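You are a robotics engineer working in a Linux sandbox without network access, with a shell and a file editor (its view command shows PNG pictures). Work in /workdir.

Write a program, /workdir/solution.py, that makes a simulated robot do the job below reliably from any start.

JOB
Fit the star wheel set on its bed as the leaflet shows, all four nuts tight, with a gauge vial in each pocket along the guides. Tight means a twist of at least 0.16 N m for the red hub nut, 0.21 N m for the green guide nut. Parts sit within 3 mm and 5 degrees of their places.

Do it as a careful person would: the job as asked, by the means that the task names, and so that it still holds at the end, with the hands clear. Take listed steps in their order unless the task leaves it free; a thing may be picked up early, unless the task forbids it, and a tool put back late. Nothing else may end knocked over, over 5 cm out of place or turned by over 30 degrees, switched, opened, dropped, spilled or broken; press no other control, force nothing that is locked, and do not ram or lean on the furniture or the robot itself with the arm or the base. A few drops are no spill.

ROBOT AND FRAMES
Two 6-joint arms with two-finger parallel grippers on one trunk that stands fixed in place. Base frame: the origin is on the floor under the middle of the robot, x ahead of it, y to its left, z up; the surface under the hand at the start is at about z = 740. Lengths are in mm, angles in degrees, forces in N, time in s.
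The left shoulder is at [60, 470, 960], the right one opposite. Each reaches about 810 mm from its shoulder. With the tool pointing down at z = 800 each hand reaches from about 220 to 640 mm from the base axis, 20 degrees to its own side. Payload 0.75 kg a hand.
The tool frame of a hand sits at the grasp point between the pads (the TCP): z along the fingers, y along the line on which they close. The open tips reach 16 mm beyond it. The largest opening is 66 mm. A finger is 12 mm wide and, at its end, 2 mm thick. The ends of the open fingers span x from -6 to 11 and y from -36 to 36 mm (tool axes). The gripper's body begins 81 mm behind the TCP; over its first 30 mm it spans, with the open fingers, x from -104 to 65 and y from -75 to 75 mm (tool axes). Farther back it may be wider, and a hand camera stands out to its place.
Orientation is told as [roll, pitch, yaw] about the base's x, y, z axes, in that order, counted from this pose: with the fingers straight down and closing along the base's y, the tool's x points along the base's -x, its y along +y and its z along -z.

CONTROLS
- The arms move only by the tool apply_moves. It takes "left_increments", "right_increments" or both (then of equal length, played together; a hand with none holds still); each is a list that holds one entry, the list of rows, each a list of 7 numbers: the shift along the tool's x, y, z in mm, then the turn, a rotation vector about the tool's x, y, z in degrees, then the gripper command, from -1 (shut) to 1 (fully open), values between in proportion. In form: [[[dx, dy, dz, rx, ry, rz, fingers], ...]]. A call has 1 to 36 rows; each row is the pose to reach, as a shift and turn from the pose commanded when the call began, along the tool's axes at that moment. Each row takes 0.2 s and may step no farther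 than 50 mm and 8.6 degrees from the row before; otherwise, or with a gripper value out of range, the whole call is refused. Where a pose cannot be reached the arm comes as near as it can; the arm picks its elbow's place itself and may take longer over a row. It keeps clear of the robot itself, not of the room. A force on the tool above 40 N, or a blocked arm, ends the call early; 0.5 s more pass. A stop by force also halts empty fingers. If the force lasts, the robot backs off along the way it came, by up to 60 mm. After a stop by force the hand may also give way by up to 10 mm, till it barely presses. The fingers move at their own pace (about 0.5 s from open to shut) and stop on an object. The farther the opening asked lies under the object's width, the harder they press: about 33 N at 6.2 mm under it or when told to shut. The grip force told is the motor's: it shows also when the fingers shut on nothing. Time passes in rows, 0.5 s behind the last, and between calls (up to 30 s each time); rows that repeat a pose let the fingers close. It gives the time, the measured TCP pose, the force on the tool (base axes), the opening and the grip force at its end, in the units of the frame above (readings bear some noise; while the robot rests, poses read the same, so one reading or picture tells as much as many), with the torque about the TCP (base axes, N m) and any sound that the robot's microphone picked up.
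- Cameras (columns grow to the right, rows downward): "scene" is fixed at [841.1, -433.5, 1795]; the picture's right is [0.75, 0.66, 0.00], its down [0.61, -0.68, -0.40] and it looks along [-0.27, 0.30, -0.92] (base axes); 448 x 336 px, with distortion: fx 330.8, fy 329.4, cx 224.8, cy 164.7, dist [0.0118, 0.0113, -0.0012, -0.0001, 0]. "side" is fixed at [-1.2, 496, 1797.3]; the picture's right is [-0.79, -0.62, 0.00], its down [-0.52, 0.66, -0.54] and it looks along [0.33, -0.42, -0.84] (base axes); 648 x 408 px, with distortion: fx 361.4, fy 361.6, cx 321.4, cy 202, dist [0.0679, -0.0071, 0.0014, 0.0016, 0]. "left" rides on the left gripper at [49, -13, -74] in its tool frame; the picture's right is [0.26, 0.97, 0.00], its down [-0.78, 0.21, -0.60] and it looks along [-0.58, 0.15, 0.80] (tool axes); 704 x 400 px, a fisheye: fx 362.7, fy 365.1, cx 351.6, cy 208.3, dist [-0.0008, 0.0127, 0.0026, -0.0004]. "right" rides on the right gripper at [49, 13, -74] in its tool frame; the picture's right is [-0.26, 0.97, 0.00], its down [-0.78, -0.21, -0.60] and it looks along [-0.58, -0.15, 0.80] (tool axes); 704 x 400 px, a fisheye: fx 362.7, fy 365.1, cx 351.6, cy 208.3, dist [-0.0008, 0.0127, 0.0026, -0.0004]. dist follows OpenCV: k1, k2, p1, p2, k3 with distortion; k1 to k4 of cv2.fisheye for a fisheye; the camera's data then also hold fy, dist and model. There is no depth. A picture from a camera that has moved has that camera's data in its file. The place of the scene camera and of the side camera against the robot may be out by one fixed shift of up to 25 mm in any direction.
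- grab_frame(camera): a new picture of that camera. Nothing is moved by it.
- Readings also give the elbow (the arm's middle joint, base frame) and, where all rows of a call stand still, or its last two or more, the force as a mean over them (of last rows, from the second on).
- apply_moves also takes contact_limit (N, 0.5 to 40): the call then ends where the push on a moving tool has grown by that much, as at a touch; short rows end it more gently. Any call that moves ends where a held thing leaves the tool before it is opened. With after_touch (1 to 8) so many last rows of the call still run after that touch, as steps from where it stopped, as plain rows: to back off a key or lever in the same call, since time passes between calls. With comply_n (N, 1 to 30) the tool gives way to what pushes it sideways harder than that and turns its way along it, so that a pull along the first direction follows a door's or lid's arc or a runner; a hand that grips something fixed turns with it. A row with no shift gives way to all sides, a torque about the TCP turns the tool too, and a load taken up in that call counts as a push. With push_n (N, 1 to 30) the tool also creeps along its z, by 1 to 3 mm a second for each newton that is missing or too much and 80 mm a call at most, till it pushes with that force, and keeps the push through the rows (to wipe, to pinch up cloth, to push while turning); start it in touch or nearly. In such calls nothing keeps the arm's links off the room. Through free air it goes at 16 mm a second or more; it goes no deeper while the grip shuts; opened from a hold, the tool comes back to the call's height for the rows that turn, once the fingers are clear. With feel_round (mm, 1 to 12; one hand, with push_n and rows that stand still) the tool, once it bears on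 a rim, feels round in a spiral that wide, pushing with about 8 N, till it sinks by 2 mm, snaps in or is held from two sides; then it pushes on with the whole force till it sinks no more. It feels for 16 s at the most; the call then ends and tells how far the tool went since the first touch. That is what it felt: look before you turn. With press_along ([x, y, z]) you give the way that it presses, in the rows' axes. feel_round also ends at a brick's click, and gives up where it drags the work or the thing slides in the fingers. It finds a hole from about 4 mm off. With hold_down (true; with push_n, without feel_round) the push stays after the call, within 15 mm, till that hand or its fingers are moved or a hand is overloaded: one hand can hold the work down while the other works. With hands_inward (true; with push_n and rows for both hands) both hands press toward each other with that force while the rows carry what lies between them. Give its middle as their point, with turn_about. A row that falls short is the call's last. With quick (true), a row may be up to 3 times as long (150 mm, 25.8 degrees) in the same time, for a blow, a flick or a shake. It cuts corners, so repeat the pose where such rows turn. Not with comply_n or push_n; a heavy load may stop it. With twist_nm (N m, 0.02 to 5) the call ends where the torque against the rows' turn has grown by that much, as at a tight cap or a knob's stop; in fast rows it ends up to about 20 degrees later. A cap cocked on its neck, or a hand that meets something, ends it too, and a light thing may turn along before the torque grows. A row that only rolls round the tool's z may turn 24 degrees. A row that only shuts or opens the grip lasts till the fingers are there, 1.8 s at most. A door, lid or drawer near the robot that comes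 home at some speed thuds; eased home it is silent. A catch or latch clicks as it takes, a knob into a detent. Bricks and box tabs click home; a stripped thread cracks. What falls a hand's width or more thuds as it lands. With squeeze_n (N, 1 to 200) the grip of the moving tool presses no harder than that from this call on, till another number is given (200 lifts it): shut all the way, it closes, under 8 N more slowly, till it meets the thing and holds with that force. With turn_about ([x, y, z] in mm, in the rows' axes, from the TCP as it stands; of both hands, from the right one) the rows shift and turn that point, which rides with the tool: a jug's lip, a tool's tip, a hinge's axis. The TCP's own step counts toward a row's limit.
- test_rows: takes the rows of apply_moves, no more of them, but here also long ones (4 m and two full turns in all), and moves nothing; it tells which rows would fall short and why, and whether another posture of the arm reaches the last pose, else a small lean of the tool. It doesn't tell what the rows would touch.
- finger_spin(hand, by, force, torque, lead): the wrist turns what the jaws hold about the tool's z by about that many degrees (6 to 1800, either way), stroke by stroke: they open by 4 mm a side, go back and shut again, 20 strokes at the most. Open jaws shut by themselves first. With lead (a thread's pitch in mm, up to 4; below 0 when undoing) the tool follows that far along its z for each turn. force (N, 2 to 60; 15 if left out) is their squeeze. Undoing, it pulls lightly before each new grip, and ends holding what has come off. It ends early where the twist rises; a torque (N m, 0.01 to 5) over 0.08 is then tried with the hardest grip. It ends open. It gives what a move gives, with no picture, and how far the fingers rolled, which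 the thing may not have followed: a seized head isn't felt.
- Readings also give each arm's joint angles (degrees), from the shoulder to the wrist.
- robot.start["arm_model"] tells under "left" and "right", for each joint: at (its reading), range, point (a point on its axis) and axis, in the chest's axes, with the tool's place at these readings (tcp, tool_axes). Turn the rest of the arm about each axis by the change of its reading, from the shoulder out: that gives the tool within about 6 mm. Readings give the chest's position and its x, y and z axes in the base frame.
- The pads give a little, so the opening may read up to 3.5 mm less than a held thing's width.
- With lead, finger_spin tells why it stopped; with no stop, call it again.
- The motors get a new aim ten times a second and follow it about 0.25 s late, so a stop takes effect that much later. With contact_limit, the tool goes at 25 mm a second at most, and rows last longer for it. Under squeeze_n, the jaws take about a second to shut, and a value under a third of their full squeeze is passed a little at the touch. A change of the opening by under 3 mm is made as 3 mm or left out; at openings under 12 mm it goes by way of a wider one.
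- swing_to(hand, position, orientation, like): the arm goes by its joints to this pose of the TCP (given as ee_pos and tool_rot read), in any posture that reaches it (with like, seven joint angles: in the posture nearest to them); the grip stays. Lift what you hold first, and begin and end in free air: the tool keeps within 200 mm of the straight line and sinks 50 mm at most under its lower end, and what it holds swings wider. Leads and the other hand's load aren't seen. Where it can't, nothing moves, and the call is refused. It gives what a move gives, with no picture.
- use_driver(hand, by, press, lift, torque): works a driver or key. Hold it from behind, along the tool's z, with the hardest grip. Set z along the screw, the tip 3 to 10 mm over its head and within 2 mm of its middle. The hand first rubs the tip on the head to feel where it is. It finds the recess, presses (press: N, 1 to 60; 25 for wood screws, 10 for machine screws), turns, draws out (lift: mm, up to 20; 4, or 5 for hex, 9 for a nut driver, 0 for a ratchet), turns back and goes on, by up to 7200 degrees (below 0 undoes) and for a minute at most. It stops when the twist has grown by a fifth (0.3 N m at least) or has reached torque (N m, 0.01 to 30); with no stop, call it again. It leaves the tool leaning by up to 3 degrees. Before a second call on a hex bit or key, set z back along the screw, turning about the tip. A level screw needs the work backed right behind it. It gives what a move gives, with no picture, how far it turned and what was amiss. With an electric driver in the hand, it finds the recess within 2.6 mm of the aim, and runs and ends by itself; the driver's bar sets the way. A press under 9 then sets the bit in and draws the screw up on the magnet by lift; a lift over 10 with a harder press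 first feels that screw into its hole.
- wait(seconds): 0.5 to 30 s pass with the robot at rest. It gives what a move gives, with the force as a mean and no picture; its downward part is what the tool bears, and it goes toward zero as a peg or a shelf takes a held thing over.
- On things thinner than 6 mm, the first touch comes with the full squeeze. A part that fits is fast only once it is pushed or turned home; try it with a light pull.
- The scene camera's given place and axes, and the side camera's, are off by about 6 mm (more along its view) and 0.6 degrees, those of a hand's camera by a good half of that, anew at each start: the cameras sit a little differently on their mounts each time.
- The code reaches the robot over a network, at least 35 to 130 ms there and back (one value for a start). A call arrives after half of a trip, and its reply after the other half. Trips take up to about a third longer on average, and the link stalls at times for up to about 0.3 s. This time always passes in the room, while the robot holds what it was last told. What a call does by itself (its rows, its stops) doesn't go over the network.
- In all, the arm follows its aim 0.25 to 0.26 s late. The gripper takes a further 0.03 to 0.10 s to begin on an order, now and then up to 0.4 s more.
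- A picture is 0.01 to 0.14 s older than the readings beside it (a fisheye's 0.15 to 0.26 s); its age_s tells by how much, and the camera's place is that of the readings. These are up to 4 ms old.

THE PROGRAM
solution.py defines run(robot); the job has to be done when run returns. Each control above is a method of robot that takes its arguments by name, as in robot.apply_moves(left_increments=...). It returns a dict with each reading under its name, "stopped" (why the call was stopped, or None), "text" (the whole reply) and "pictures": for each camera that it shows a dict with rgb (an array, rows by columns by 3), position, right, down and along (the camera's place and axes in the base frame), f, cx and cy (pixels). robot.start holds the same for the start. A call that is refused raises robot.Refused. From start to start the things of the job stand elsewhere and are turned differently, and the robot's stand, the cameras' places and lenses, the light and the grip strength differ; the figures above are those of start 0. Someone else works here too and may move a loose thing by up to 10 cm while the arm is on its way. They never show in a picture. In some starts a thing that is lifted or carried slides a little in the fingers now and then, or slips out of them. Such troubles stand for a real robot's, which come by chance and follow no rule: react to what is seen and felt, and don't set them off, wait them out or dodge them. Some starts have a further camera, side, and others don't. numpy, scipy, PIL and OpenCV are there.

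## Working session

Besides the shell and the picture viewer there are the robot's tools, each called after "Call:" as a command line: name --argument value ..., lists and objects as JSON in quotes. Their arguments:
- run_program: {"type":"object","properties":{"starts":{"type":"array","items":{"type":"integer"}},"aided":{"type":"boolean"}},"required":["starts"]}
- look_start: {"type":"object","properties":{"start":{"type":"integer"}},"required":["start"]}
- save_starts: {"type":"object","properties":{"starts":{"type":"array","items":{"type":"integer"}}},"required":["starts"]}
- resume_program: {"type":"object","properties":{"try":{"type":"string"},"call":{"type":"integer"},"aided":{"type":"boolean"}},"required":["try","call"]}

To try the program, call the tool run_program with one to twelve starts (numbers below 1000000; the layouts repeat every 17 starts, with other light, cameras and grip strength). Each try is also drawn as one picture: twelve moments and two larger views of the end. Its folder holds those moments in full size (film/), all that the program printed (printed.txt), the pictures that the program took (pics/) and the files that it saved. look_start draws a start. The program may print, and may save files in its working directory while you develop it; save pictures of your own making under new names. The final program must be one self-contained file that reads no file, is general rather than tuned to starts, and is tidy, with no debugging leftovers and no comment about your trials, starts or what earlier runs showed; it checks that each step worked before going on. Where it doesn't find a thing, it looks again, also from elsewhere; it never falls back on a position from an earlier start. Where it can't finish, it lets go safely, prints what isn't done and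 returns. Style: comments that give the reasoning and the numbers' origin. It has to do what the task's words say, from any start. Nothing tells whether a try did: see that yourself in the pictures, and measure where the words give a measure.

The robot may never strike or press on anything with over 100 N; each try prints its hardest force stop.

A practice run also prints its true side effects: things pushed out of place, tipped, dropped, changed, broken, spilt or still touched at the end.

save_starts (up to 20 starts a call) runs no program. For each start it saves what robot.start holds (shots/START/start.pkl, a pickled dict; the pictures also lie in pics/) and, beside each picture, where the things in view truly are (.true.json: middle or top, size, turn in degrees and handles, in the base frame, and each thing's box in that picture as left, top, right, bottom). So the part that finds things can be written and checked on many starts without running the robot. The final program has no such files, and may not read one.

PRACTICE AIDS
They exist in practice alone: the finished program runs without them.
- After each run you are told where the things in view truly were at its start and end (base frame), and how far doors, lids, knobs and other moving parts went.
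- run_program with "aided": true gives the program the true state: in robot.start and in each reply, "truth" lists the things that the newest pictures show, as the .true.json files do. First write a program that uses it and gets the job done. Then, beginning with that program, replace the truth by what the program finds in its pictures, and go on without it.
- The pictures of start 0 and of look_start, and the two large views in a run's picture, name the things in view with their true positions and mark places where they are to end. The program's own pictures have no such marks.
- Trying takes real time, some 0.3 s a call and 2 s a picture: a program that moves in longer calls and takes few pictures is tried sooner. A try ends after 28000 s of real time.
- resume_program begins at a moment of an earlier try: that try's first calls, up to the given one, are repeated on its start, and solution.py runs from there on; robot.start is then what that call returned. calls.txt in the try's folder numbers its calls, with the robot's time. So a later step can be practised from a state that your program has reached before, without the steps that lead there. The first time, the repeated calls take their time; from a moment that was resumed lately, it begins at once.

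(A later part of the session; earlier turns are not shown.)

```bash
cd /workdir && cat src/70_world.py src/75_room.py src/90_handling.py
```

```text
# ---------------------------------------------------------------------------------------------
# The things on the table, and keeping track of them.
# ---------------------------------------------------------------------------------------------

# period: the turn after which a part looks the same (0: round).  The fingers take it where it is
# width wide, with their pads at the height grip and their tips no lower than floor.
Kind = namedtuple("Kind", "name shape count height radius period width grip floor")
KINDS = {kind.name: kind for kind in (
    Kind("bed", BED, 1, SHAFT_TOP, 166, 360, 0, 0, 0),
    Kind("guide", GUIDE, 2, 10, 100, 360, 26, 0, 1.8),
    Kind("wheel", WHEEL, 2, 22, 64, 90, 44, 0, 12.3),
    Kind("vial", VIAL, 4, 62, 15, 0, 19.6, 58, 52.5),
    Kind("red nut", RED_NUT, 1, 26, 21.5, 60, 37, 18, 0),
    Kind("green nut", GREEN_NUT, 3, 26, 14.7, 60, 25, 20, 0),
    Kind("spacer", SPACER, 3, 12, 10, 0, 20, 10.5, 2.3),
    Kind("collar", COLLAR, 1, 12, 21, 0, 42, 0, 2.3))}


def unsure(kind, sigma):
    """A round part's turn about its axis can't be seen, and so isn't doubted."""
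    return np.array(sigma) * [1, 1, 1, 1, 1, 1 if kind.period else 0.01]


class Thing(Frame):
    def __init__(self, belief, kind):
        super().__init__(belief, None, pose(), np.zeros(6))
        self.kind, self.shape = kind, kind.shape
        self.seat = None  # until it is fitted
        self.source = None  # the tool's pose when it took this part from the table
        self.share = 0.0  # the most of its contour that has lain on edges since then

    def middle(self):
        return moved(self.pose(), self.shape.edges[:, :3].mean(0))

    def is_upset(self):
        return tilt_of(self.pose()) > 30

    def stir(self, sigma):
        """Adds a doubt along and about the room's axes."""
        self.doubt(sigma if self.is_upset() else unsure(self.kind, sigma), pivot=pose(axes=self.pose()[:3, :3].T))


class World:
    def __init__(self, robot):
        self.robot, self.belief = robot, Belief()
        self.arms = [Arm(robot, self.belief, side) for side in ("left", "right")]
        self.things = []  # those whose place is known
        self.missing = [Thing(self.belief, kind) for kind in KINDS.values() for _ in range(kind.count)]
        self.bed = self.missing[0]
        self.area = None  # the outline of where the set was found: there is table for sure

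    def enter(self, thing, parent, place, sigma):
        thing.put(parent, place)
        thing.stir(sigma)
        if thing in self.missing:
            self.missing.remove(thing)
            self.things.append(thing)

    def lose(self, thing):
        """The thing keeps its last place, for the search to begin at."""
        thing.put(None, thing.pose())
        thing.seat = None
        if thing in self.things:
            self.things.remove(thing)
            self.missing.append(thing)

    def nearest_arm(self, point):
        return min(self.arms, key=lambda arm: length(arm.shoulder[:2, 3] - point[:2]))

    def stack(self):
        return [self.bed] + [thing for thing in self.things if thing.seat]

    def loose(self):
        return [thing for thing in self.things if thing.parent is None and thing is not self.bed]

    def clutter(self, but=None):
        return Clutter([thing for thing in self.things if thing is not but])

    def mark_area(self):
        points = np.vstack([moved(thing.pose(), thing.shape.edges[:, :3]) for thing in self.things])
        self.area = cv2.convexHull(points[:, :2].astype(np.float32))

    def on_table(self, points):
        return all(cv2.pointPolygonTest(self.area, point, False) >= 0 for point in points[:, :2].tolist())

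    def spots(self, spacing):
        (x0, y0), (x1, y1) = self.area[:, 0].min(0), self.area[:, 0].max(0)
        return [(x, y) for x in np.arange(x0 + 20, x1, spacing) for y in np.arange(y0 + 20, y1, spacing)]

    def match(self, arm, view, thing, shape=None):
        """Fits a thing where it is believed to be.  Gives the fit, and the slopes and root to adopt it by."""
        back = inverse(arm.camera.pose())
        blockers = [(other.shape, back @ other.pose()) for other in self.things if other is not thing and shape is None]
        for hand in self.arms:
            if length((hand.tool.pose() - thing.pose())[:3, 3]) < (45 if hand is arm else 150) or thing is hand.held:
                # Outlines right beside the fingers are wanted: they tell how deep a part sits in them.
                view = view.whole if hand is arm else view
                blockers.append((Fingers(hand.opening), back @ hand.tool.pose()))
        # Blur and glare move an outline by some 0.6 pixels, so a small thing's size tells its distance badly.
        sight = inverse(back @ thing.pose())[:3, 3]
        depth = 0 * Z if shape else sight * 0.6 * length(sight) / (view.focal[0] * thing.kind.radius)
        slopes = self.belief.slopes(arm.camera, thing)
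        root = self.belief.root(slopes, depth)
        return fit(view, shape or thing.shape, back @ thing.pose(), root, blockers), slopes, root

    def observe(self, arm, view, thing, least=0.5, changes=(np.eye(4),), shape=None):
        """Corrects the belief by what a picture shows of a thing, which may have undergone one of some changes.

        Gives the share of its contour that lies on edges: 0 if under least, None if it is out of view.
        """
        start, best, share = thing.local, None, None
        for change in changes:
            thing.local = start @ change
            found, *terms = self.match(arm, view, thing, shape)
            if found:
                share = share or 0.0
                # 22 is what six standard normal numbers' squares exceed once in a thousand times.
                if found.support.mean() > max(least, share) and found.state @ found.state < 22:
                    best, share = (thing.local, found, *terms), found.support.mean()
        thing.local = best[0] if best else start
        if best:
            self.belief.adopt(*best[1:])
        return share

    def observe_anew(self, arm, view, thing, least, usual, changes, sigma, pivot=np.eye(4)):
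        """Tries some changes only if less than the usual share fits, and takes one only if it does clearly better."""
        share = self.observe(arm, view, thing, least)
        if share is None or share > usual:
            return share
        cover = self.belief.cover.copy()
        thing.doubt(sigma, pivot=pivot)
        better = self.observe(arm, view, thing, max(0.5, least, share + 0.08), changes)
        if not better:
            self.belief.cover = cover
        return better or share

    def observe_turned(self, arm, view, thing, least=0.5):
        """Tries the turns that are easily mistaken: a nut's lobes, a wheel's hole and a guide's ends show little."""
        if thing.kind.name == "guide":
            changes = [upright(0, 0, 0, yaw) for yaw in range(-60, 61, 12)]
            return self.observe_anew(arm, view, thing, least, 0.78, changes, (1, 1, 0, 0, 0, 4))
        yaws = {60: (0, 20, -20), 90: (0, 45)}.get(thing.kind.period, (0,))
        thing.doubt((0, 0, 0, 0, 0, 8 * (thing.kind.period == 60)))
        return self.observe(arm, view, thing, least, [upright(0, 0, 0, yaw) for yaw in yaws])

    def find_fingers(self, arm, view):
        """Sets the camera's mount right by the fingertips in a picture."""
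        return self.observe(arm, view, arm.tool, 0.8, shape=Fingers(arm.opening))


# ---------------------------------------------------------------------------------------------
# Whether an arm has the reach, and its hand the room, for a pose.
# ---------------------------------------------------------------------------------------------

def strain(read, leeway=0.0):
    """What speaks against these joint readings: about 1 is awkward, infinite is out of reach.

    With leeway the shoulder may fall short by that angle, which costs 2 mm of reach a degree.
    """
    waist, shoulder, elbow, forearm, bend, roll = np.moveaxis(read, -1, 0)
    out = UPPER_ARM[0] * np.cos(np.radians(shoulder)) + UPPER_ARM[2] * np.sin(np.radians(shoulder)) + FOREARM * np.sin(np.radians(shoulder + elbow))
    # The arm is straight at an elbow of 11 degrees and the wrist at a bend of 0: neither steers
    # well there.  Nearer than 230 mm to the waist's axis the hand comes close to the arm's foot,
    # and with the waist turned by 77 degrees the arm meets the trunk.
    possible = ((shoulder < FARTHEST[1] + leeway) & (elbow > 15) & (np.abs(bend) > 4) & (bend > -98) & (bend < 118)
                & (np.abs(forearm) < 160) & (np.abs(roll) < 160) & (out > 230) & (np.abs(waist) < 72))
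    cost = (np.clip((shoulder - 62) / 6, 0, None) ** 2 + np.clip((30 - elbow) / 12, 0, None) ** 2
            + np.clip((20 - np.abs(bend)) / 12, 0, None) ** 2 + np.clip((np.abs(waist) - 62) / 8, 0, None) ** 2
            + (forearm / 110) ** 2 + (roll / 150) ** 2)
    return np.where(possible, cost, np.inf)


def crust(low, high, spacing):
    """Points on the faces of a box."""
    lines = [np.linspace(a, b, math.ceil((b - a) / spacing) + 1) for a, b in zip(low, high)]
    points = np.stack(np.meshgrid(*lines), -1).reshape(-1, 3)
    return points[((points == low) | (points == high)).any(1)]


def hand_cloud(arm, opening):
    """Points on the hand, in the tool's frame, and how far each is to keep from other things."""
    fingers = []
    for side in (-1, 1):
        rings = finger_rings(opening, side)
        for first, last in zip(rings, rings[1:]):
            for ring in np.linspace(last, first, math.ceil((last[0, 2] - first[0, 2]) / 4), endpoint=False):
                fingers += [np.linspace(a, b, math.ceil(length(b - a) / 4), endpoint=False) for a, b in zip(ring, np.roll(ring, 1, 0))]
    fingers = np.vstack(fingers)
    camera = moved(arm.camera.local, crust((-8, -8, -15), (8, 8, 0), 4))
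    body = np.vstack([crust((-35, -75, -115), (32, 75, -81), 8), crust((-104, -25, -130), (-35, 25, -81), 12),
                      crust((-33, -35, -230), (33, 35, -115), 12)])
    # The tips are steered by sight to a millimetre; the rest is known less well.
    return (np.vstack([fingers, camera, body]),
            np.r_[np.interp(fingers[:, 2], (-60, 5), (2.5, 0.8)), np.full(len(camera), 2.5), np.full(len(body), 4.0)])


class Clutter:
    """What stands in the way: the table, the things given, and the leaflet behind the bed."""

    FAR = 30.0  # greater distances are of no interest

    def __init__(self, things):
        self.things = [(thing.kind, inverse(thing.pose())) for thing in things]

    def distance(self, points, more=(), table=True):
        """How far each point is from the nearest obstacle; more holds further kinds and poses."""
        distance = points[:, 2] - TABLE if table else np.full(len(points), self.FAR)
        for kind, back in self.things + [(kind, inverse(place)) for kind, place in more]:
            local = moved(back, points)
            if kind.name == "bed":
                x, y, z = (points - inverse(back)[:3, 3]).T
                distance = np.minimum(distance, np.max([175 - x, np.abs(y) - 235, z - 330], 0))
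            near = (local[:, 2] < kind.height + self.FAR) & (np.hypot(local[:, 0], local[:, 1]) < kind.radius + self.FAR)
            if near.any():
                distance[near] = np.minimum(distance[near], kind.shape.distance(local[near]))
        return distance

    def crowding(self, cloud, tools, more=()):
        """What speaks against the hand at these poses: 0 with room to spare, infinite without."""
        points, margins = cloud
        room = np.inf
        for tool in tools:
            placed = moved(tool, points)
            low = placed[:, 2] < TABLE + 105  # the tallest thing is the red nut on the shaft
            if low.any():
                room = min(room, (self.distance(placed[low], more) / margins[low]).min())
            if room < 1:
                return np.inf
        return 1.5 * max(0.0, 2.5 - room) ** 2


# ---------------------------------------------------------------------------------------------
# Taking a part, carrying it and leaving it.
# ---------------------------------------------------------------------------------------------

RESTING = np.array([2.0, 2.0, 0.3, 0.1, 0.1, 3.0])  # how unsure a part is that was left on the table


def over(tool, place):
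    """The pose straight above, at which a part that has this place is clear of everything."""
    return shifted(tool, (CLEAR - place[2, 3]) * Z)


class Handling:
    def __init__(self, world):
        self.world = world

    def travel(self, arm, tool, roll=0.0):
        """Swings to a pose, as much higher as it takes to pass over everything."""
        world, first, last = self.world, arm.read, arm.reading_for(tool, roll)
        if np.isnan(last).any():
            raise Trouble(f"a place is too far for the {arm.side} arm")
        points = hand_cloud(arm, arm.opening)[0][::3]
        if arm.held:
            points = np.vstack([points, moved(arm.held.local, arm.held.shape.edges[::10, :3])])
        clutter = world.clutter(arm.held)
        # Leaning back by more than 20 degrees, the upper arm can meet the side wall.
        for raised in np.outer(np.clip((0, 4, 8, 14, 22), 0, max(0, min(first[1], last[1]) + 20)), np.eye(6)[1]):
            rooms = [clutter.distance(moved(arm.tool_at(read - raised), points)).min() for read in np.linspace(first, last, 25)]
            if min(rooms) > 20:
                break
        corners = (first - raised, last - raised, last) if raised.any() else (last,)
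        for corner in corners:
            (arm.carry if arm.held else arm.swing)(corner)

    def park(self, arm):
        """Takes a hand up and back on its own side, out of the other's way."""
        tool = pose(arm.shoulder[:3, 3] + (280, 0, 20), tool_axes(0, 10))
        if length(arm.tool.pose()[:3, 3] - tool[:3, 3]) > 60:
            self.travel(arm, tool)

    def clear_for(self, arm):
        for other in self.world.arms:
            if other is not arm:
                self.park(other)

    def go_over(self, arm, tool, place):
        self.clear_for(arm)
        self.travel(arm, over(tool, place), arm.reading_for(tool)[3])

    def lookout(self, arm, point, distance, lean=20, swivel=0.0):
        """The pose that points the camera at a point, leaning no more than it takes to get there."""
        tools, prices = [], []
        for more, beyond in product(range(0, 58 - lean, 6), (0, 30, 60, 100, -30, -60, -100)):
            away = max(distance, (CLEAR + 25 - point[2]) / heading(lean + more)[0])
            azimuth = arm.azimuth_to(point)
            # This far ahead of the fingers' line lies the middle of what they leave of the picture.
            tools.append(tool_for((33 - 0.3 * away, 0, away), point + beyond * heading(azimuth), azimuth + swivel, lean + more))
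            prices.append(0.002 * more + 0.1 * abs(beyond))
        reads = arm.reading_for(np.array(tools))
        # With the elbow nearly straight, friction alone can read as 40 N and stop a swing.
        return tools[np.argmin(np.maximum(strain(reads), 1) + 0.1 * np.fmax(32 - reads[:, 2], 0) + prices)]

    def face(self, arm, point, distance, lean=20, swivel=0.0):
        self.clear_for(arm)
        self.travel(arm, self.lookout(arm, point, distance, lean, swivel))
        if arm.grip < OPEN and not arm.held:
            arm.set_grip(OPEN)

    def watch(self, witness, point, arm, tools):
        """Points one hand's camera at a point, clear of the other hand at these poses; tells if that worked."""
        cloud = hand_cloud(arm, arm.opening)[0]
        busy, cloud = KDTree(np.vstack([moved(tool, cloud) for tool in tools])), hand_cloud(witness, OPEN)[0]
        for distance, swivel in product((140, 170, 200, 230), (0, 15, -15, 30, -30)):
            tool = self.lookout(witness, point, distance, swivel=swivel)
            if busy.query(moved(tool, cloud))[0].min() > 50:
                with reported():
                    witness.set_grip(OPEN)
                    self.travel(witness, tool)
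                    return True
        return False

    def see_held(self, arm, slip, things=(), witnesses=()):
        """Looks at some things and at the held part, which may have slid by about slip mm.

        Tells whether that part is seen; None if it is hidden.
        """
        world, part = self.world, arm.held
        views = {each: each.look() for each in (*witnesses, arm)}
        if not arm.holds():
            raise Trouble(f"the {part.kind.name} is not in the fingers")
        for each, thing in product(views, things):
            world.observe(each, views[each], thing)
        # The pads leave it free to slide between them and to tip about the closing line.
        grasp, play = inverse(part.local), unsure(part.kind, (1, 0.1, 1, 0.3, 2, 0.5))
        pivot = upright(*moved(grasp, PAD), azimuth_of(grasp))
        part.doubt(slip * play, pivot=pivot)
        tips = [pivot @ pose(axes=about(1, tip)) @ inverse(pivot) for tip in (0, 7, -7, 15, -15, 25, -25)]
        # Among others of its colour, a vial shows as little as 0.4 of its contour.
        share = world.observe_anew(arm, views[arm], part, 0.35, max(0.6, 0.85 * part.share), tips, 3 * play, pivot)
        part.share = max(part.share, share or 0)
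        for each in witnesses:
            world.observe(each, views[each], part, 0.55)
        return None if share is None else share > 0

    def take(self, route):
        world, part, kind = self.world, route.part, route.part.kind
        arm, grasp, way = route.origin.best(route.hold)

        def goal():
            return part.pose() @ way @ grasp

        self.go_over(arm, goal(), part.pose())
        arm.set_grip(kind.width + GAPE)
        seen = False
        for approach in (afar, close_by):
            arm.glide(approach(goal()), step=20)
            view = arm.look()
            for doubt in (0.3, 3.0):
                part.stir((doubt, doubt, 0, 0, 0, doubt))
                share = world.observe(arm, view, part)
                if share != 0:
                    break
            if share == 0 or not (share or seen or approach is afar):
                if part.parent is None:
                    world.lose(part)
                raise Trouble(f"the {kind.name} is not where it was")
            seen = bool(share)
        arm.glide(shifted(goal(), 3 * Z), step=6)
        arm.glide(goal(), fine=True)
        arm.trim(goal(), PAD, within=0.7)
        tool, place = arm.tool.pose(), part.pose() @ way
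        if length(moved(tool, PAD) - moved(goal(), PAD)) > 6:
            raise Trouble(f"the {arm.side} hand does not get to the {kind.name}")
        # Closing, the fingers push the part to their middle.
        aside = moved(inverse(tool), goal()[:3, 3])[1]
        part.source, part.share = None if part.parent or part.is_upset() else tool, 0.0
        world.enter(part, arm.tool, shifted(place, -aside * tool[:3, 1]), (0.3, 0.3, 0.3, 0.3, 0.3, 2))
        arm.held = part
        arm.set_grip(0, squeeze_n=200)
        arm.glide(over(arm.tool.pose(), place))
        if not self.see_held(arm, 1.5):
            raise Trouble(f"the {kind.name} does not lie in the fingers as it should")

    def rise(self, arm):
        """Takes the hand straight up until it, and what it holds, is clear of everything."""
        low = min(frame.pose()[2, 3] for frame in (arm.tool, arm.held) if frame) - (0 if arm.held else 25)
        if low < CLEAR - 10:
            arm.glide(shifted(arm.tool.pose(), (CLEAR - low) * Z), step=15)

    def let_go(self, arm, parent, place, sigma):
        part, arm.held = arm.held, None
        self.world.enter(part, parent, place, sigma)
        arm.set_grip(part.kind.width + GAPE)
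        self.rise(arm)

    def set_down(self, arm, aim):
        """Leaves the held part on the table; aim gives the tool's pose there, but for its height."""
        part = arm.held

        def goal(height):
            lowest = moved(aim() @ part.local, part.shape.edges[:, :3])[:, 2].min()
            return shifted(aim(), (TABLE + height - lowest) * Z)

        self.go_over(arm, goal(0), pose(TABLE * Z))
        self.see_held(arm, 1.0)
        arm.glide(goal(12), step=15)
        # The table's height is known to 2 mm or so, and the arm gives as much to 4 N.
        arm.glide(goal(-2.5), step=3, fine=True)
        self.let_go(arm, None, resting(part.kind, part.pose()), RESTING)

    def relay(self, route):
        arm, _, way = route.target.best(route.hold)
        self.set_down(arm, lambda: route.target.place @ way @ inverse(route.part.local))
```

```bash
cd /workdir && cat src/60_arm.py src/50_belief.py src/45_kinematics.py
```

```text
# ---------------------------------------------------------------------------------------------
# Moving an arm.  Goals are joint readings, so that each joint's friction can be allowed for.
# ---------------------------------------------------------------------------------------------

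OPEN = 66.0


class Trouble(Exception):
    """A step has not come off."""


@contextmanager
def reported():
    """A trouble ends the block and is printed."""
    try:
        yield
    except Trouble as trouble:
        print(trouble)


def lags(read):
    """Command less reading at which each joint comes to rest after turning down, and after turning up.

    Measured on the arms: a part for bare friction, and one for each 100 mm of the weight's lever.
    """
    points, axes, tool = links(read)
    levers = (np.cross((points[3] + tool[:3, 3]) / 2 - points, -Z) * axes).sum(1) / 100
    return (np.array([[-0.16, -0.23, -0.5, -0.15, -0.25, -0.2], [0.16, 0.43, 0.17, 0.15, 0.3, 0.2]])
            - levers * np.array([[0, 0.48, 0.11, 1.1, 0.4, 0], [0, 0.13, 0, 1.1, 0.3, 0]]))


def spaced(corners, most):
    """The readings from the first corner on through the others, in steps of at most these angles."""
    path = []
    for first, last in zip(corners, corners[1:]):
        path += list(np.linspace(first, last, 2 + int(np.abs((last - first) / most).max()))[1:])
    return path


class Arm:
    SHORT = np.array([0.06, 0.25, 0.28, 0.1, 0.17, 0.15])  # this far short of its lag, no joint stirs
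    SLACK = np.array([0.01, 0.06, 0.04, 0.1, 0.05, 0.1])  # smaller turns aren't tried
    # What the offsets don't explain; it changes over about 20 degrees of joint travel.
    WANDER = np.array([0.6, 0.6, 0.6, 0.2, 0.2, 0.2])

    def __init__(self, robot, belief, side):
        self.robot, self.side = robot, side
        self.sign = 1 if side == "left" else -1
        self.signs = np.array([-1, 1, 1, -1, 1, -1]) if side == "left" else np.ones(6)
        self.shoulder = pose((60, 470 * self.sign, 960))
        self.base = Frame(belief, None, self.shoulder, (4, 4, 2, 0.4, 0.4, 0.2))
        self.joints = Joints(belief, self.base, (1.1, 0.5, 0.6, 3.2, 2, 3.5))
        self.tool = Frame(belief, self.joints, pose(), self.WANDER)
        self.take(robot.start)
        mount = inverse(self.shoulder @ links(self.read)[2]) @ View(robot.start["pictures"][side]).told
        self.camera = Frame(belief, self.tool, mount, (3.5, 3.5, 5, 0.35, 0.35, 0.35))
        self.command, self.grip = self.read, OPEN
        self.in_step = False  # whether self.command is what the robot counts rows from
        self.held = None

    @property
    def read(self):
        return self.joints.read

    def take(self, reply):
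        """Notes a reply's readings."""
        reading = {key[len(self.side) + 1:]: value for key, value in reply.items() if key.startswith(self.side + "_")}
        self.opening, self.force, self.torque = reading["width"], np.array(reading["wrist_force"]), np.array(reading["torque"])
        # The angles are told to a tenth of a degree, a millimetre at the hand; the pose is finer.
        angles = np.delete(reading["joint angles"], 2) * self.signs
        tool = links(angles)[2]
        told = inverse(self.shoulder) @ pose(reading["ee_pos"], Rotation.from_euler("xyz", reading["tool_rot"], degrees=True).as_matrix() @ TOOL_DOWN)
        angles = angles + np.linalg.lstsq(np.vstack([rates(angles, tool[:3, 3]), np.eye(6)]), np.r_[gap(told, tool), np.zeros(6)], rcond=None)[0]
        kept = math.exp(-np.abs(angles - self.read).max() / 20)
        self.tool.local = nudge(kept * gap(self.tool.local, pose()))
        self.tool.doubt(self.WANDER * math.sqrt(1 - kept ** 2), kept)
        self.joints.read = angles

    def tool_at(self, read):
        return self.joints.pose(read) @ self.tool.local

    def azimuth_to(self, point):
        return bearing(point - self.shoulder[:3, 3])

    def reading_for(self, tools, roll=0.0):
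        """The joint readings at which the tool truly has these poses; not numbers where it can't."""
        angles = angles_for(inverse(self.base.pose()) @ tools @ inverse(self.tool.local), roll)
        widest = np.abs(tools[..., 1, :3] @ HAND_CORNERS.T + tools[..., 1, 3:]).max(-1, keepdims=True)
        return np.where(widest < WALLS - 15, angles - self.joints.offsets, np.nan)

    def solve(self, goal, seed, point=(0, 0, 0), sideways=0.2, upward=1.0, lean=1.0, swivel=1.0, shoulder=20.0):
        """The readings near seed that bring the tool nearest to a pose.

        The numbers tell which misses count alike: a point of the tool lying sideways or upward of
        its goal, the tool's lean, its other turns, and the shoulder's turn from the seed.
        """
        weights = np.kron(np.eye(2), about(2, -azimuth_of(goal))) / np.array([[sideways, sideways, upward, swivel, lean, swivel]]).T
        stay = 1 / np.array([20, shoulder, 20, 20, 20, 20])
        base = self.base.pose()
        goal, read = goal @ pose(point), seed.copy()
        for _ in range(12):
            now = self.tool_at(read) @ pose(point)
            slopes = np.kron(np.eye(2), base[:3, :3]) @ rates(read + self.joints.offsets, moved(inverse(base), now[:3, 3]))
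            limits = np.clip(LOWEST - read, -10, -1e-6), np.clip(FARTHEST - read, 0, 10)
            step = lsq_linear(np.vstack([weights @ slopes, np.diag(stay)]),
                              np.r_[weights @ gap(goal, now), (seed - read) * stay], limits, method="bvls").x
            read = read + step
            if np.abs(step).max() < 0.01:
                break
        return read

    def path(self, *goals, step=12.0, start=None):
        """Readings along straight lines through these poses, or as near to them as the arm gets."""
        path = [self.read if start is None else start]
        for first, last in zip((self.tool_at(path[0]), *goals), goals):
            way = gap(last, first)
            count = 1 + int(max(length(way[:3]) / step, length(way[3:]) / 5))
            for k in range(count):
                path.append(self.solve(between(first, last, (k + 1) / count), path[-1]))
        # Stretched out, a short step takes long turns, and the joints would not keep pace.
        return spaced(path, (3, 2, 4, 10, 6, 10))

    def commands(self, path, fine=False):
        """The commands that take the joints along a path of readings."""
        at, command, commands = self.read, self.command, []
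        for goal in path:
            down, up = lags(goal)
            moving, rising = np.abs(goal - at) > self.SLACK, goal > at
            verge = np.where(rising, up - self.SHORT, down + self.SHORT)
            lag = np.where(rising, up, down)
            if fine:  # not to overshoot; but a joint that has stuck at some lag needs that again
                stuck = np.clip(self.command - self.read, down - 0.5, up + 0.5)
                lag = np.where(rising, np.maximum(verge, stuck), np.minimum(verge, stuck))
            # A shoulder or elbow that turns back would start late, and the hand would dip.
            late = moving & (np.sign(goal - at) * (at + verge - command) > 0.4)
            if late[1:3].any() and np.abs(goal - at)[1:3].max() > 0.5:
                commands.append(np.where(late, at + verge, command))
            command = np.where(moving, goal + lag, command)
            at = np.where(moving, goal, at)
            commands.append(command)
        return list(np.clip(commands, LOWEST + 0.05, HIGHEST - 0.05))

    def _call(self, control, **arguments):
        self.in_step = False
        try:
            reply = control(**arguments)
        except self.robot.Refused as refusal:
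            raise Trouble(f"the {self.side} arm cannot go there: {refusal}") from refusal
        self.take(reply)
        self.in_step = not reply["stopped"] and "out of reach" not in reply["text"]
        if reply["stopped"]:
            raise Trouble(f"the {self.side} arm was stopped: {reply['stopped']}")

    def _swing(self, command):
        tool = self.shoulder @ links(command)[2]
        rot = Rotation.from_matrix(tool[:3, :3] @ TOOL_DOWN).as_euler("xyz", degrees=True)
        self.command = command
        self._call(self.robot.swing_to, hand=self.side, position=tool[:3, 3].tolist(), orientation=rot.tolist(),
                   like=np.insert(command * self.signs, 2, 0).tolist())

    def swing(self, goal):
        """Goes to these readings by the joints."""
        self._swing(self.commands([goal])[-1])

    def carry(self, goal):
        """Goes to these readings by the joints, in short rows: a swing may not flip a laden wrist."""
        for _ in range(4):
            corners = [self.read, goal]
            if goal[4] * self.read[4] < 0:
                # Through the straight wrist, the robot keeps to the path only if the bend alone changes.
                middle = (self.read + goal) / 2
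                corners[1:1] = [np.r_[middle[:4], side * 12 * np.sign(goal[4]), middle[5]] for side in (-1, 1)]
            self.follow(spaced(corners, (2.5, 3, 4, 12, 8.2, 12)))
            if np.abs(self.read - goal).max() < 25 and length(gap(links(goal)[2], links(self.read)[2])[:3]) < 15:
                return
            self.in_step = False
        raise Trouble(f"the {self.side} arm keeps taking another posture")

    def at_ease(self):
        """The command at which no joint is near to stirring."""
        return np.clip(self.read + lags(self.read).mean(0), LOWEST + 0.05, HIGHEST - 0.05)

    def resume(self):
        """After a stop the robot counts rows from a pose of its own; this gives it a known one."""
        if not self.in_step:
            self._swing(self.at_ease())

    def play(self, commands, **limits):
        """Runs through joint commands, one row each unless that would be too long a step."""
        queue = list(commands)
        while queue:
            back, rows, row = inverse(links(self.command)[2]), [], np.zeros(6)
            while queue and len(rows) < 36:
                command = queue[0]
                # A row may step 50 mm and 8.6 degrees.
                for count in range(1, 100):
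                    partway = self.command + (command - self.command) / count
                    step = gap(back @ links(partway)[2], pose()) - row
                    if length(step[:3]) < 40 and length(step[3:]) < 8.4 and np.abs(partway - self.command).max() < 18:
                        break
                if count == 1:
                    queue.pop(0)
                self.command, row = partway, row + step
                rows.append([*row.tolist(), float(np.clip(2 * self.grip / OPEN - 1, -1, 1))])
            self._call(self.robot.apply_moves, **{self.side + "_increments": [rows]}, **limits)
            if queue:
                self.resume()

    def follow(self, path, fine=False):
        self.resume()
        self.play(self.commands(path, fine))

    def glide(self, *goals, step=12.0, fine=False):
        """Goes along straight lines through these poses."""
        path = self.path(*goals, step=step)
        self.follow(path, fine)
        # A push is aimed up to 18 mm beyond what it meets.
        if length((self.tool_at(path[-1]) - self.tool.pose())[:3, 3]) > 30:
            raise Trouble(f"the {self.side} arm has fallen short")

    def trim(self, goal, point, within=0.4, tries=5):
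        """Brings a point of the tool over its goal, sparing the shoulder, which moves in jerks."""
        for _ in range(tries):
            miss = moved(goal, point) - moved(self.tool.pose(), point)
            if length(miss[:2]) < within and abs(miss[2]) < 1.5:
                return
            self.follow([self.solve(goal, self.read, point, sideways=0.1, lean=0.7, swivel=0.3, shoulder=0.15)], fine=True)

    def set_grip(self, opening, **limits):
        self.resume()
        self.grip = opening
        self.play([self.command] * 2, **limits)

    def holds(self):
        """Whether the shut fingers still have their part between them."""
        return self.opening > self.held.kind.width / 2

    def rest(self, seconds=0.5):
        self.take(self.robot.wait(seconds=seconds))

    def look(self):
        """A picture, taken once the arm has settled, since it is older than the readings."""
        self.rest()
        view = View(self.robot.grab_frame(camera=self.side)["pictures"][self.side])
        view.blind = finger_mask(view, inverse(self.camera.local), self.opening)
        return view


# ---------------------------------------------------------------------------------------------
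# What is believed: a tree of frames (arms, cameras, bed, parts) under one Kalman filter.  The
# joints read some degrees off, so every sighting corrects the arm as well as the thing seen.
# ---------------------------------------------------------------------------------------------

class Belief:
    # No sighting is better than the shapes are known: mm, then degrees.
    FLOOR = np.array([0.1, 0.1, 0.1, 0.05, 0.05, 0.05])

    def __init__(self):
        self.frames = []
        self.cover = np.zeros((0, 0))  # the covariance of all frames' errors, six numbers each

    def enrol(self, frame):
        self.frames.append(frame)
        self.cover = np.pad(self.cover, (0, 6))
        return slice(len(self.cover) - 6, len(self.cover))

    def slopes(self, camera, thing):
        """How each error of the belief shows in the thing's pose as the camera sees it."""
        slopes, place = np.zeros((6, len(self.cover))), thing.pose()
        for frame, sign in ((thing, 1), (camera, -1)):
            while frame:
                slopes[:, frame.slot] += sign * frame.effect(place)
                frame = frame.parent
        return slopes

    def root(self, slopes, depth):
        """The root of a sighting's covariance; the sighting itself may be off by the shift depth."""
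        return np.linalg.cholesky(slopes @ self.cover @ slopes.T + np.diag(self.FLOOR ** 2) + np.pad(np.outer(depth, depth), (0, 3)))

    def adopt(self, found, slopes, root):
        gain = np.linalg.solve(root, slopes @ self.cover).T
        self.cover = self.cover - gain @ (np.eye(6) - np.linalg.inv(found.information)) @ gain.T
        change = gain @ found.state
        for frame in self.frames:
            frame.correct(change[frame.slot])


class Frame:
    """A pose on a parent frame (None: the room), unsure by sigma along and about its own axes."""

    def __init__(self, belief, parent, local, sigma):
        self.belief, self.slot = belief, belief.enrol(self)
        self.parent, self.local = parent, local
        self.doubt(sigma, kept=0)

    def pose(self):
        return self.parent.pose() @ self.local if self.parent else self.local

    def put(self, parent, place):
        """Hangs the frame on another parent, without any doubt; place is its pose in the room."""
        self.parent, self.local = parent, inverse(parent.pose()) @ place if parent else place
        self.doubt(np.zeros(6), kept=0)

    def doubt(self, sigma, kept=1.0, pivot=np.eye(4)):
        """Keeps this share of the frame's error so far, and adds one about a pose on the frame."""
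        cover, root = self.belief.cover, leverage(pivot) * sigma
        cover[self.slot] *= kept
        cover[:, self.slot] *= kept
        cover[self.slot, self.slot] += root @ root.T

    def effect(self, place):
        """How this frame's error shifts and turns a pose that rides on it, in that pose's axes."""
        return leverage(inverse(place) @ self.pose())

    def correct(self, error):
        self.local = self.local @ nudge(error)


class Joints(Frame):
    """An arm's links.  Their error is the six amounts by which the joints read too little."""

    def __init__(self, belief, base, sigma):
        self.read, self.offsets = np.zeros(6), np.zeros(6)
        super().__init__(belief, base, None, sigma)

    def pose(self, read=None):
        return self.parent.pose() @ links((self.read if read is None else read) + self.offsets)[2]

    def effect(self, place):
        place = inverse(self.parent.pose()) @ place
        return np.kron(np.eye(2), place[:3, :3].T) @ rates(self.read + self.offsets, place[:3, 3])

    def correct(self, error):
        self.offsets = self.offsets + error


# ---------------------------------------------------------------------------------------------
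# An arm's links, from robot.start["arm_model"].  Its six angles are those of the waist, the
# shoulder, the elbow, the forearm's roll, the wrist's bend and the wrist's roll.
# ---------------------------------------------------------------------------------------------

UPPER_ARM = np.array([59.55, 0.0, 300.0])
FOREARM, HAND = 300.0, 199.74
LOWEST, HIGHEST = np.array([-175, -104, 2, -175, -105, -175.0]), np.array([175, 70, 178, 175, 126, 175.0])
FARTHEST = HIGHEST + (0, 0.35, 0, 0, 0, 0)  # as read: stretched out, the arm sags beyond the command


def links(angles):
    """The joints' points and axes, and the tool's pose, all from the shoulder."""
    waist = about(2, angles[0])
    elbow = waist @ about(1, angles[1]) @ UPPER_ARM
    forearm = waist @ about(1, angles[1] + angles[2] - 90)
    wrist = elbow + FOREARM * forearm[:, 0]
    rolled = forearm @ about(0, angles[3])
    hand = rolled @ about(1, angles[4]) @ about(0, angles[5])
    return (np.array([0 * Z, 0 * Z, elbow, wrist, wrist, wrist]),
            np.array([Z, waist[:, 1], waist[:, 1], forearm[:, 0], rolled[:, 1], hand[:, 0]]),
            pose(wrist + HAND * hand[:, 0], hand @ about(1, 90)))


def rates(angles, point):
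    """How a point on the tool shifts and turns for a degree of each joint (6 x 6)."""
    points, axes, _ = links(angles)
    return np.c_[np.radians(np.cross(axes, point - points)), axes].T


def angles_for(tools, roll=0.0):
    """The angles that put the tool at each pose, elbow up; not numbers where it is too far.

    Of the wrist's two ways there, it is the one whose forearm is rolled nearer to roll.
    """
    wrist = tools[..., :3, 3] - HAND * tools[..., :3, 2]
    span, upper = np.linalg.norm(wrist, axis=-1), length(UPPER_ARM)
    span = np.where((span > 150) & (span < upper + FOREARM), span, np.nan)
    crank = math.atan2(UPPER_ARM[0], UPPER_ARM[2])
    lift = np.arccos((span ** 2 + upper ** 2 - FOREARM ** 2) / (2 * upper * span)) + np.arcsin(wrist[..., 2] / span)
    bend = np.arccos((span ** 2 - upper ** 2 - FOREARM ** 2) / (2 * upper * FOREARM))
    waist, dip = np.arctan2(wrist[..., 1], wrist[..., 0]), bend - lift
    ahead = np.stack([np.cos(waist) * np.cos(dip), np.sin(waist) * np.cos(dip), -np.sin(dip)], -1)
    aside = np.stack([-np.sin(waist), np.cos(waist), 0 * waist], -1)
    rest = np.stack([ahead, aside, np.cross(ahead, aside)], -2) @ tools[..., :3, :3] @ about(1, -90)
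    side = np.where(rest[..., 1, 0] * np.sin(np.radians(roll)) >= rest[..., 2, 0] * np.cos(np.radians(roll)), 1, -1)
    return np.degrees(np.stack([waist, np.pi / 2 - crank - lift, bend + crank,
                                np.arctan2(side * rest[..., 1, 0], -side * rest[..., 2, 0]),
                                side * np.arccos(np.clip(rest[..., 0, 0], -1, 1)),
                                np.arctan2(side * rest[..., 0, 1], side * rest[..., 0, 2])], -1))


def tool_axes(azimuth, lean):
    """The fingers point along azimuth, lean away from straight down, and close level."""
    return about(2, azimuth) @ about(1, -lean) @ TOOL_DOWN


def azimuth_of(tool):
    return wrap(bearing(tool[:3, 1]) - 90)


def tool_for(point, target, azimuth, lean):
    """The pose that puts a point of the tool on a target."""
    return pose(target, tool_axes(azimuth, lean)) @ pose(np.negative(point))
```

```bash
cd /workdir && grep -n "BED\b" src/40_parts.py | head; sed -n 1,85p src/40_parts.py
```

```text
13:BED = Shape(Solid(box(-80.2, 114.6, -120, 120), [(1, 0.6 - PLATE), (1, -0.6)]),


# ---------------------------------------------------------------------------------------------
# The set and the hand.  All sizes are measured on them in pictures of the hand cameras.
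# ---------------------------------------------------------------------------------------------

TABLE = 740.0
WALLS = 640.0  # they stand this far to the left and to the right of the robot's middle
PLATE = 12.0  # the bed's thickness
# The bed's frame lies on the plate under the shaft, x toward the middle post.
POSTS = [88 * heading(angle) for angle in (0, 90, -90)]
POST_TOP, SHAFT_TOP = 60.0, 72.0
BED = Shape(Solid(box(-80.2, 114.6, -120, 120), [(1, 0.6 - PLATE), (1, -0.6)]),
            Solid(box(-1, 1, -1, 1), [(7, 0), (7, 47.6), (4.3, 55)]),
            lathe([(3.5, 55), (3.5, SHAFT_TOP)]),
            *(lathe(profile, at=post[:2]) for post in POSTS
              for profile in ([(10, 0), (10, 12)], [(4, 12), (4, 42.3)], [(3.5, 42.3), (3.5, POST_TOP)])))


def wheel_shape():
    """A disc of radius 64 with eight pockets of radius 16 on radius 58, a boss and a square hole."""
    lip = math.degrees(math.acos((64 ** 2 + 58 ** 2 - 16 ** 2) / (2 * 64 * 58)))
    mouth = math.degrees(math.acos((16 ** 2 + 58 ** 2 - 64 ** 2) / (2 * 16 * 58)))
    outline = []
    for angle in np.arange(22.5, 360, 45):
        outline += [arc(64, angle - 45 + lip, angle - lip, count=4)[:-1],
                    arc(16, angle + 180 + mouth, angle + 180 - mouth, 58 * heading(angle)[:2], 15)[:-1]]
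    square = [box(-7.4, 7.4, -7.4, 7.4)]
    return Shape(Solid(np.vstack(outline), [(1, 0), (1, 10)], square), Solid(arc(22), [(1, 10), (1, 22)], square))


def nut_shape(radius, bevel):
    """A knob with six lobes, the first along x, on a round foot; its top is bevelled from a height."""
    outline = arc(1, count=72) * (1 + 0.07 * np.cos(np.arange(72) * np.pi / 6))[:, None]
    return Shape(lathe([(10.6, 0), (10.6, 8.1)]), lathe([(6.9, 26), (6.9, 26.2)]),
                 Solid(outline, [(radius - 1.4, 8.1), (radius, 9.8), (radius, bevel), (radius - 1.8, 26)]))


WHEEL = wheel_shape()
GUIDE = Shape(Solid(np.vstack([arc(100, -99, 99, count=60), arc(74, 99, -99, count=60)]), [(1, 0), (1, 10)],
                    [arc(4.5, middle=post[:2], count=24) for post in POSTS]))
COLLAR = Shape(lathe([(21, 0), (21, 12)], bore=10.7))
SPACER = Shape(lathe([(9.5, 0), (10, 1), (10, 11), (9.5, 12)], bore=4.5))
RED_NUT, GREEN_NUT = nut_shape(20.2, 24.2), nut_shape(13.7, 22.6)
VIAL = Shape(lathe([(14, 0), (15, 1.5), (15, 42), (13.6, 48.7), (8.4, 52.7), (8.4, 58.5)]), lathe([(9.8, 58.5), (9.8, 62)]))

# Cuts through a finger from its root to its tip: z, then x from and to, then y from and to,
# counted outward from half the opening.
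FINGER = np.array([(-81, -29, 14, 9, 24), (-67, -29, 26.5, 7.8, 22.7), (-60, -27, 30, 7.1, 22.6), (-53, -25, 29.5, 6.5, 22.4),
                   (-46, -22.6, 25, 5.8, 22.4), (-38, -19.9, 19.8, 5.1, 22.4), (15.3, -1.7, 8.3, 0.25, 2)])
# The corners of the gripper's body, as the task gives them, and of the wrist behind it.
HAND_CORNERS = np.vstack([level(box(-104, 65, -75, 75), -81), level(box(-104, 65, -75, 75), -130), level(box(-45, 45, -45, 45), -245)])


def finger_rings(opening, side):
    return np.array([level(box(x0, x1, *sorted(side * (opening / 2 + np.array([y0, y1])))), z) for z, x0, x1, y0, y1 in FINGER])


class Fingers:
    """The fingers as a shape: the outlines of their wedges, and what they hide."""

    def __init__(self, opening):
        edges = np.vstack([wall(finger_rings(opening, side)[-2:], 0.5) for side in (-1, 1)])
        self.opening, self.edges, self.sharp = opening, edges[edges[:, 2] > -30], False

    contours = Shape.contours

    def hides(self, eye, points):
        x, y, z = np.linspace(points, eye, 80).T
        x0, x1, y0, y1 = (np.interp(z, FINGER[:, 0], column) for column in FINGER.T[1:])
        aside = np.abs(y) - self.opening / 2
        # A held part sinks into the pads by up to a millimetre.
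        return ((z < FINGER[-1, 0]) & (x > x0 + 0.3) & (x < x1 - 0.3) & (aside > y0 + 1) & (aside < y1 - 0.3)).any(1)


def finger_mask(view, tool, opening):
    """The pixels that the fingers cover, the tool's pose being given in the camera."""
    mask = np.zeros(view.blind.shape, np.uint8)
    for side in (-1, 1):
        rings = finger_rings(opening, side)
        rings = np.concatenate([rings[:-2], np.linspace(rings[-2], rings[-1], 8)])
        for pair in zip(rings, rings[1:]):
            rim = np.linspace(pair, np.roll(pair, 1, 1), 5).reshape(-1, 3)
            cv2.fillConvexPoly(mask, cv2.convexHull(np.round(view.pixels(moved(tool, rim))).astype(np.int32)), 1)
    return cv2.dilate(mask, cv2.getStructuringElement(cv2.MORPH_ELLIPSE, (7, 7))) > 0
```

```bash
cd /workdir && cat src/80_plans.py src/85_seats.py
```

```text
# ---------------------------------------------------------------------------------------------
# Planning how a part gets to its seat.  The bed lies at the end of both arms' reach, where the
# hand has to lean far, and a part keeps the lean it was taken with.  So it may have to be put
# down on the way, to be taken anew or by the other hand.
# ---------------------------------------------------------------------------------------------

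# place: in the bed's frame.  The part is threaded on at the height entry above it, and may be let
# go from the height loose down.  It may go on askew by the angles in tilts.
Seat = namedtuple("Seat", "name kind place entry loose tilts")

LEANS = (8, 18, 26, 32, 38, 44, 50, 54, 58, 62, 66)
# Against a part that lies on its side or its head; turned a quarter, the hand leans by -30 to 60 degrees.
UPSET_LEANS = (-120, -105, -90, -75, -60, 75, 90, 105, 120, 135, 150)
# Points of the pads to put on a part's middle.  Those at the very tips give reach, at a price.
PADS = (((3.3, 0, 10), 0.0), ((1, 0, 13.5), 1.5), ((0, 0, 15), 3.0), ((0, 0, 17), 7.0))
PAD = np.array(PADS[0][0])
GAPE = 13.0  # how much wider than a part the fingers open
CLEAR = TABLE + 105  # parts are carried with their undersides above this


def grasps(kind, upset):
    """The tool's poses in a part's frame, and their prices."""
    if kind.name == "guide":
        # Taken across its width, it hangs the worse the farther from its middle that is.
        bites = [(87 * heading(angle), angle + 90 * side, 3 * heading(angle)[1] ** 2, math.radians(side * angle % 90) * 87)
                 for size in range(20, 80, 8) for angle in (size, -size) for side in (1, -1)]
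    else:
        # The pads lie flat on a nut when they point 30 degrees off a lobe; lying, it offers only the other way.
        phases = {90: range(0, 90, 15), 60: [0 if upset else 30]}.get(kind.period, [0])
        bites = [(0 * Z, phase, 0, 0) for phase in phases]
    tools, prices = [], []
    for lean in LEANS + upset * UPSET_LEANS:
        for pad, price in PADS if abs(lean) >= 50 and (kind.width < 26 or upset) else PADS[:1]:
            lowest_corner = tool_axes(0, lean)[2] @ (np.array([FINGER[-1, 2], 0, FINGER[-1, 0]]) - pad)
            for spot, phase, more, behind in bites:
                tools.append(tool_for(pad, spot + max(kind.grip, kind.floor - lowest_corner) * Z, phase, lean))
                # The nearest hole behind the fingers tells how a guide lies; the camera sees 36 mm back.
                prices.append(price + more + min(1, (lean / 70) ** 2) + 2 * (behind * heading(lean)[0] > 36))
    return np.array(tools), np.array(prices)


def drawn_back(tools, by, up):
    return shifted(tools @ pose(-by * Z), up * Z)


def close_by(tools):
    return drawn_back(tools, 20, 8)


def afar(tools):
    """Where the hand looks at what it is to take: the camera sees little below the fingers' line."""
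    return drawn_back(tools, 65, 14)


class Station:
    """A place to take or leave a part, with the cost for each arm, grasp and way it may lie."""

    def __init__(self, route, place, ways, prices=0.0, taking=True):
        self.route, self.place, self.ways, self.taking = route, place, ways, taking
        places = place @ ways
        tools = places @ route.tools[:, None]
        over = shifted(tools, (CLEAR - places[:, 2, 3, None]) * Z)
        # The fingers are to point downward and to close level.
        prices = np.where((tools[..., 2, 2] < -0.1) & (np.abs(tools[..., 2, 1]) < 0.2), prices + 50 * tools[..., 2, 1] ** 2, np.inf)
        costs = []
        for arm in route.arms:
            read = arm.reading_for(tools)
            cost = strain(read, route.leeway)
            for other in (arm.reading_for(poses, read[..., 3]) for poses in ([over, afar(tools)] if taking else [over])):
                cost = np.where(other[..., 4] * read[..., 4] > 0, np.maximum(cost, strain(other, route.leeway)), np.inf)
            costs.append(cost + prices)
        self.costs = np.array(costs).reshape(-1, len(ways))  # a row for each arm and grasp: a hold
        self.costs += route.whim * route.dice.random(self.costs.shape)
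        self.checked = np.zeros(self.costs.shape, bool)

    def best(self, hold):
        """The arm, the grasp and the way the part lies that suit a hold best."""
        arm, grasp = divmod(hold, len(self.route.tools))
        return self.route.arms[arm], self.route.tools[grasp], self.ways[self.costs[hold].argmin()]

    def check(self, hold):
        """Adds the crowding to a hold's best way, which is slow; tells if that changed nothing."""
        way = self.costs[hold].argmin()
        if self.checked[hold, way]:
            return True
        arm, grasp, turned = self.best(hold)
        place = self.place @ turned
        tool = place @ grasp
        over = shifted(tool, (CLEAR - place[2, 3]) * Z)
        tools = [tool, between(tool, over, 0.2)]
        if self.taking:
            tools += [close_by(tool), drawn_back(tool, 42, 11), afar(tool), between(afar(tool), over, 0.3)]
        points, margins = self.route.clouds[arm]
        margins = margins * (1 - 0.6 * self.route.leeway)
        crowding = self.route.clutter.crowding((points, margins), tools, [(self.route.part.kind, place)])
        if self.taking and crowding < np.inf:
            # Another thing may stand between the camera and what the fingers are to close on.
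            sight = np.linspace((close_by(tool) @ arm.camera.local)[:3, 3], moved(tool, PAD), 12)
            crowding += 2 * (self.route.clutter.distance(sight, table=False).min() < 4)
        self.costs[hold, way] += crowding
        self.checked[hold, way] = True
        return crowding == 0


def turnings(period, step):
    """The turns that leave a part looking the same."""
    return np.array([upright(0, 0, 0, angle) for angle in np.arange(0, 360, period or step)])


def on_side(yaw, tilt=90):
    """The axes of a part that has tipped over this way."""
    return about(2, yaw) @ about(1, tilt)


def resting(kind, place):
    """The pose that a part takes when it is left on the table, on its foot or on its side."""
    axis = place[:3, 2]
    level_axis = Z if tilt_of(place) < 45 else unit(axis * (1, 1, 0))
    axes = Rotation.align_vectors(level_axis, axis)[0].as_matrix() @ place[:3, :3]
    return pose((*place[:2, 3], TABLE - (kind.shape.edges[:, :3] @ axes[2]).min()), axes)


class Route:
    """The cheapest way to a seat for a part that is loose or held; an upset part is only stood up.

    A whim shakes the costs by that much, so that what has failed is not tried in the same way again.
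    """

    RELAY = 7.0  # the price of putting a part down once more

    def __init__(self, world, part, seat, whim=0):
        self.world, self.part, self.arms = world, part, world.arms
        self.whim, self.dice = whim, np.random.default_rng(whim)
        self.clutter = world.clutter(part)
        self.clouds = {arm: hand_cloud(arm, part.kind.width + GAPE) for arm in self.arms}
        self.tools, prices = grasps(part.kind, part.is_upset())
        holders = [arm.held is part for arm in self.arms]
        # A part never sits in the fingers quite as planned, and is not to be put down for that.
        self.leeway = float(any(holders))
        if any(holders):
            self.tools, prices = np.r_[self.tools, [inverse(part.local)]], np.r_[prices, np.inf]
            self.origin = None
            self.in_hand = np.where(np.outer(holders, np.isinf(prices)), 0, np.inf).ravel()
        else:
            self.origin = Station(self, part.pose(), turnings(part.kind.period, 6))
        self.prices = np.tile(prices, len(self.arms)) + whim * self.dice.random(len(self.arms) * len(prices))
        turns, stands = turnings(part.kind.period, 15), [about(2, yaw) for yaw in range(0, part.kind.period or 1, 30)]
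        if part.is_upset():
            self.goal = Station(self, pose(), np.vstack([place @ turns for place in self.free_places(stands)]))
            stands = [on_side(yaw) for yaw in range(0, 360, 45)]
        else:
            self.goal = self.seat_station(seat)
        self.cost, self.hold, self.target = self.search([])
        if self.cost > self.RELAY:
            self.cost, self.hold, self.target = self.search([Station(self, place, turns) for place in self.free_places(stands)])

    def seat_station(self, seat):
        kind = seat.kind
        turns = turnings(0 if "nut" in kind.name else kind.period, 3)
        heights = np.linspace(0, seat.loose, 1 + math.ceil(seat.loose / 5))
        ways, prices = [], []
        for tilt in seat.tilts:
            # It tilts about the fingers' closing line, and that is the same for all its grasps.
            askew = pose(axes=turn(-tilt * heading(azimuth_of(self.tools[-1]) + 90)))
            for height in heights:
                ways += list(pose(height * Z) @ turns @ askew)
                prices += [0.12 * height + 0.3 * tilt] * len(turns)
        return Station(self, self.world.bed.pose() @ seat.place, np.array(ways), np.array(prices), taking=False)

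    def free_places(self, stands):
        """For the part with each of these axes, among the spots where the set was found lying."""
        kind, places = self.part.kind, []
        for (x, y), axes in product(self.world.spots(70 if len(stands) > 2 else 45), stands):
            place = resting(kind, pose((x, y, 0), axes))
            points = level(moved(place, kind.shape.edges[::12, :3])[:, :2], TABLE + 5)
            if self.world.on_table(points) and self.clutter.distance(points, table=False).min() > 18:
                places.append(place)
        return places

    def search(self, relays):
        """The cost, the first hold and the first station of the best route by up to two relays."""
        table = np.array([station.costs.min(1) for station in relays]).reshape(-1, len(self.prices))
        while True:
            # onward[k][hold]: what is left to pay with that hold and k relays.
            onward, steps = [self.goal.costs.min(1)], []
            for _ in range(2 if relays else 0):
                retaken = table + self.prices + onward[-1]
                left = table + retaken.min(1)[:, None] + self.RELAY
                steps.append((left, retaken))
                onward.append(left.min(0))
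            totals = np.array(onward) + (self.origin.costs.min(1) + self.prices if self.origin else self.in_hand)
            count, first = np.unravel_index(totals.argmin(), totals.shape)
            if np.isinf(totals.min()):
                return np.inf, None, None
            hold, stops, visited = first, [(self.origin, first)] if self.origin else [], []
            for left, retaken in steps[:count][::-1]:
                visited.append(left[:, hold].argmin())
                stops.append((relays[visited[-1]], hold))
                hold = retaken[visited[-1]].argmin()
                stops.append((relays[visited[-1]], hold))
            if all([station.check(hold) for station, hold in stops + [(self.goal, hold)]]):
                return totals.min(), first, relays[visited[0]] if visited else self.goal
            for k in visited:
                table[k] = relays[k].costs.min(1)


def seats():
    """The seats in the leaflet's order; within one of its steps the farthest comes first."""
    def seat(name, kind, at, z, top, loose=0, tilts=(0,)):
        return Seat(name, KINDS[kind], pose((*at[:2], z)), top - z, loose, tilts)

    hub, posts = 0 * Z, list(zip(("middle", "left", "right"), POSTS))
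    return [
        seat("the collar", "collar", hub, 0, SHAFT_TOP, 10),
        seat("the lower guide", "guide", hub, 12, POST_TOP, 10),
        seat("the lower wheel", "wheel", hub, 12, SHAFT_TOP, 10),
        *(seat(f"the {name} spacer", "spacer", at, 22, POST_TOP, 33, (0, 4, 8, 12, 16)) for name, at in posts),
        seat("the upper guide", "guide", hub, 34, POST_TOP, 10),
        seat("the upper wheel", "wheel", hub, 34, SHAFT_TOP, 5),
        *(seat(f"the {name} green nut", "green nut", at, 51.5, POST_TOP, 3, (0, 4, 8)) for name, at in posts),
        seat("the red nut", "red nut", hub, 64, SHAFT_TOP),
        *(seat(f"the vial at {angle} degrees", "vial", 58 * heading(angle), 0, 44, 17) for angle in (22.5, -22.5, 67.5, -67.5))]
```

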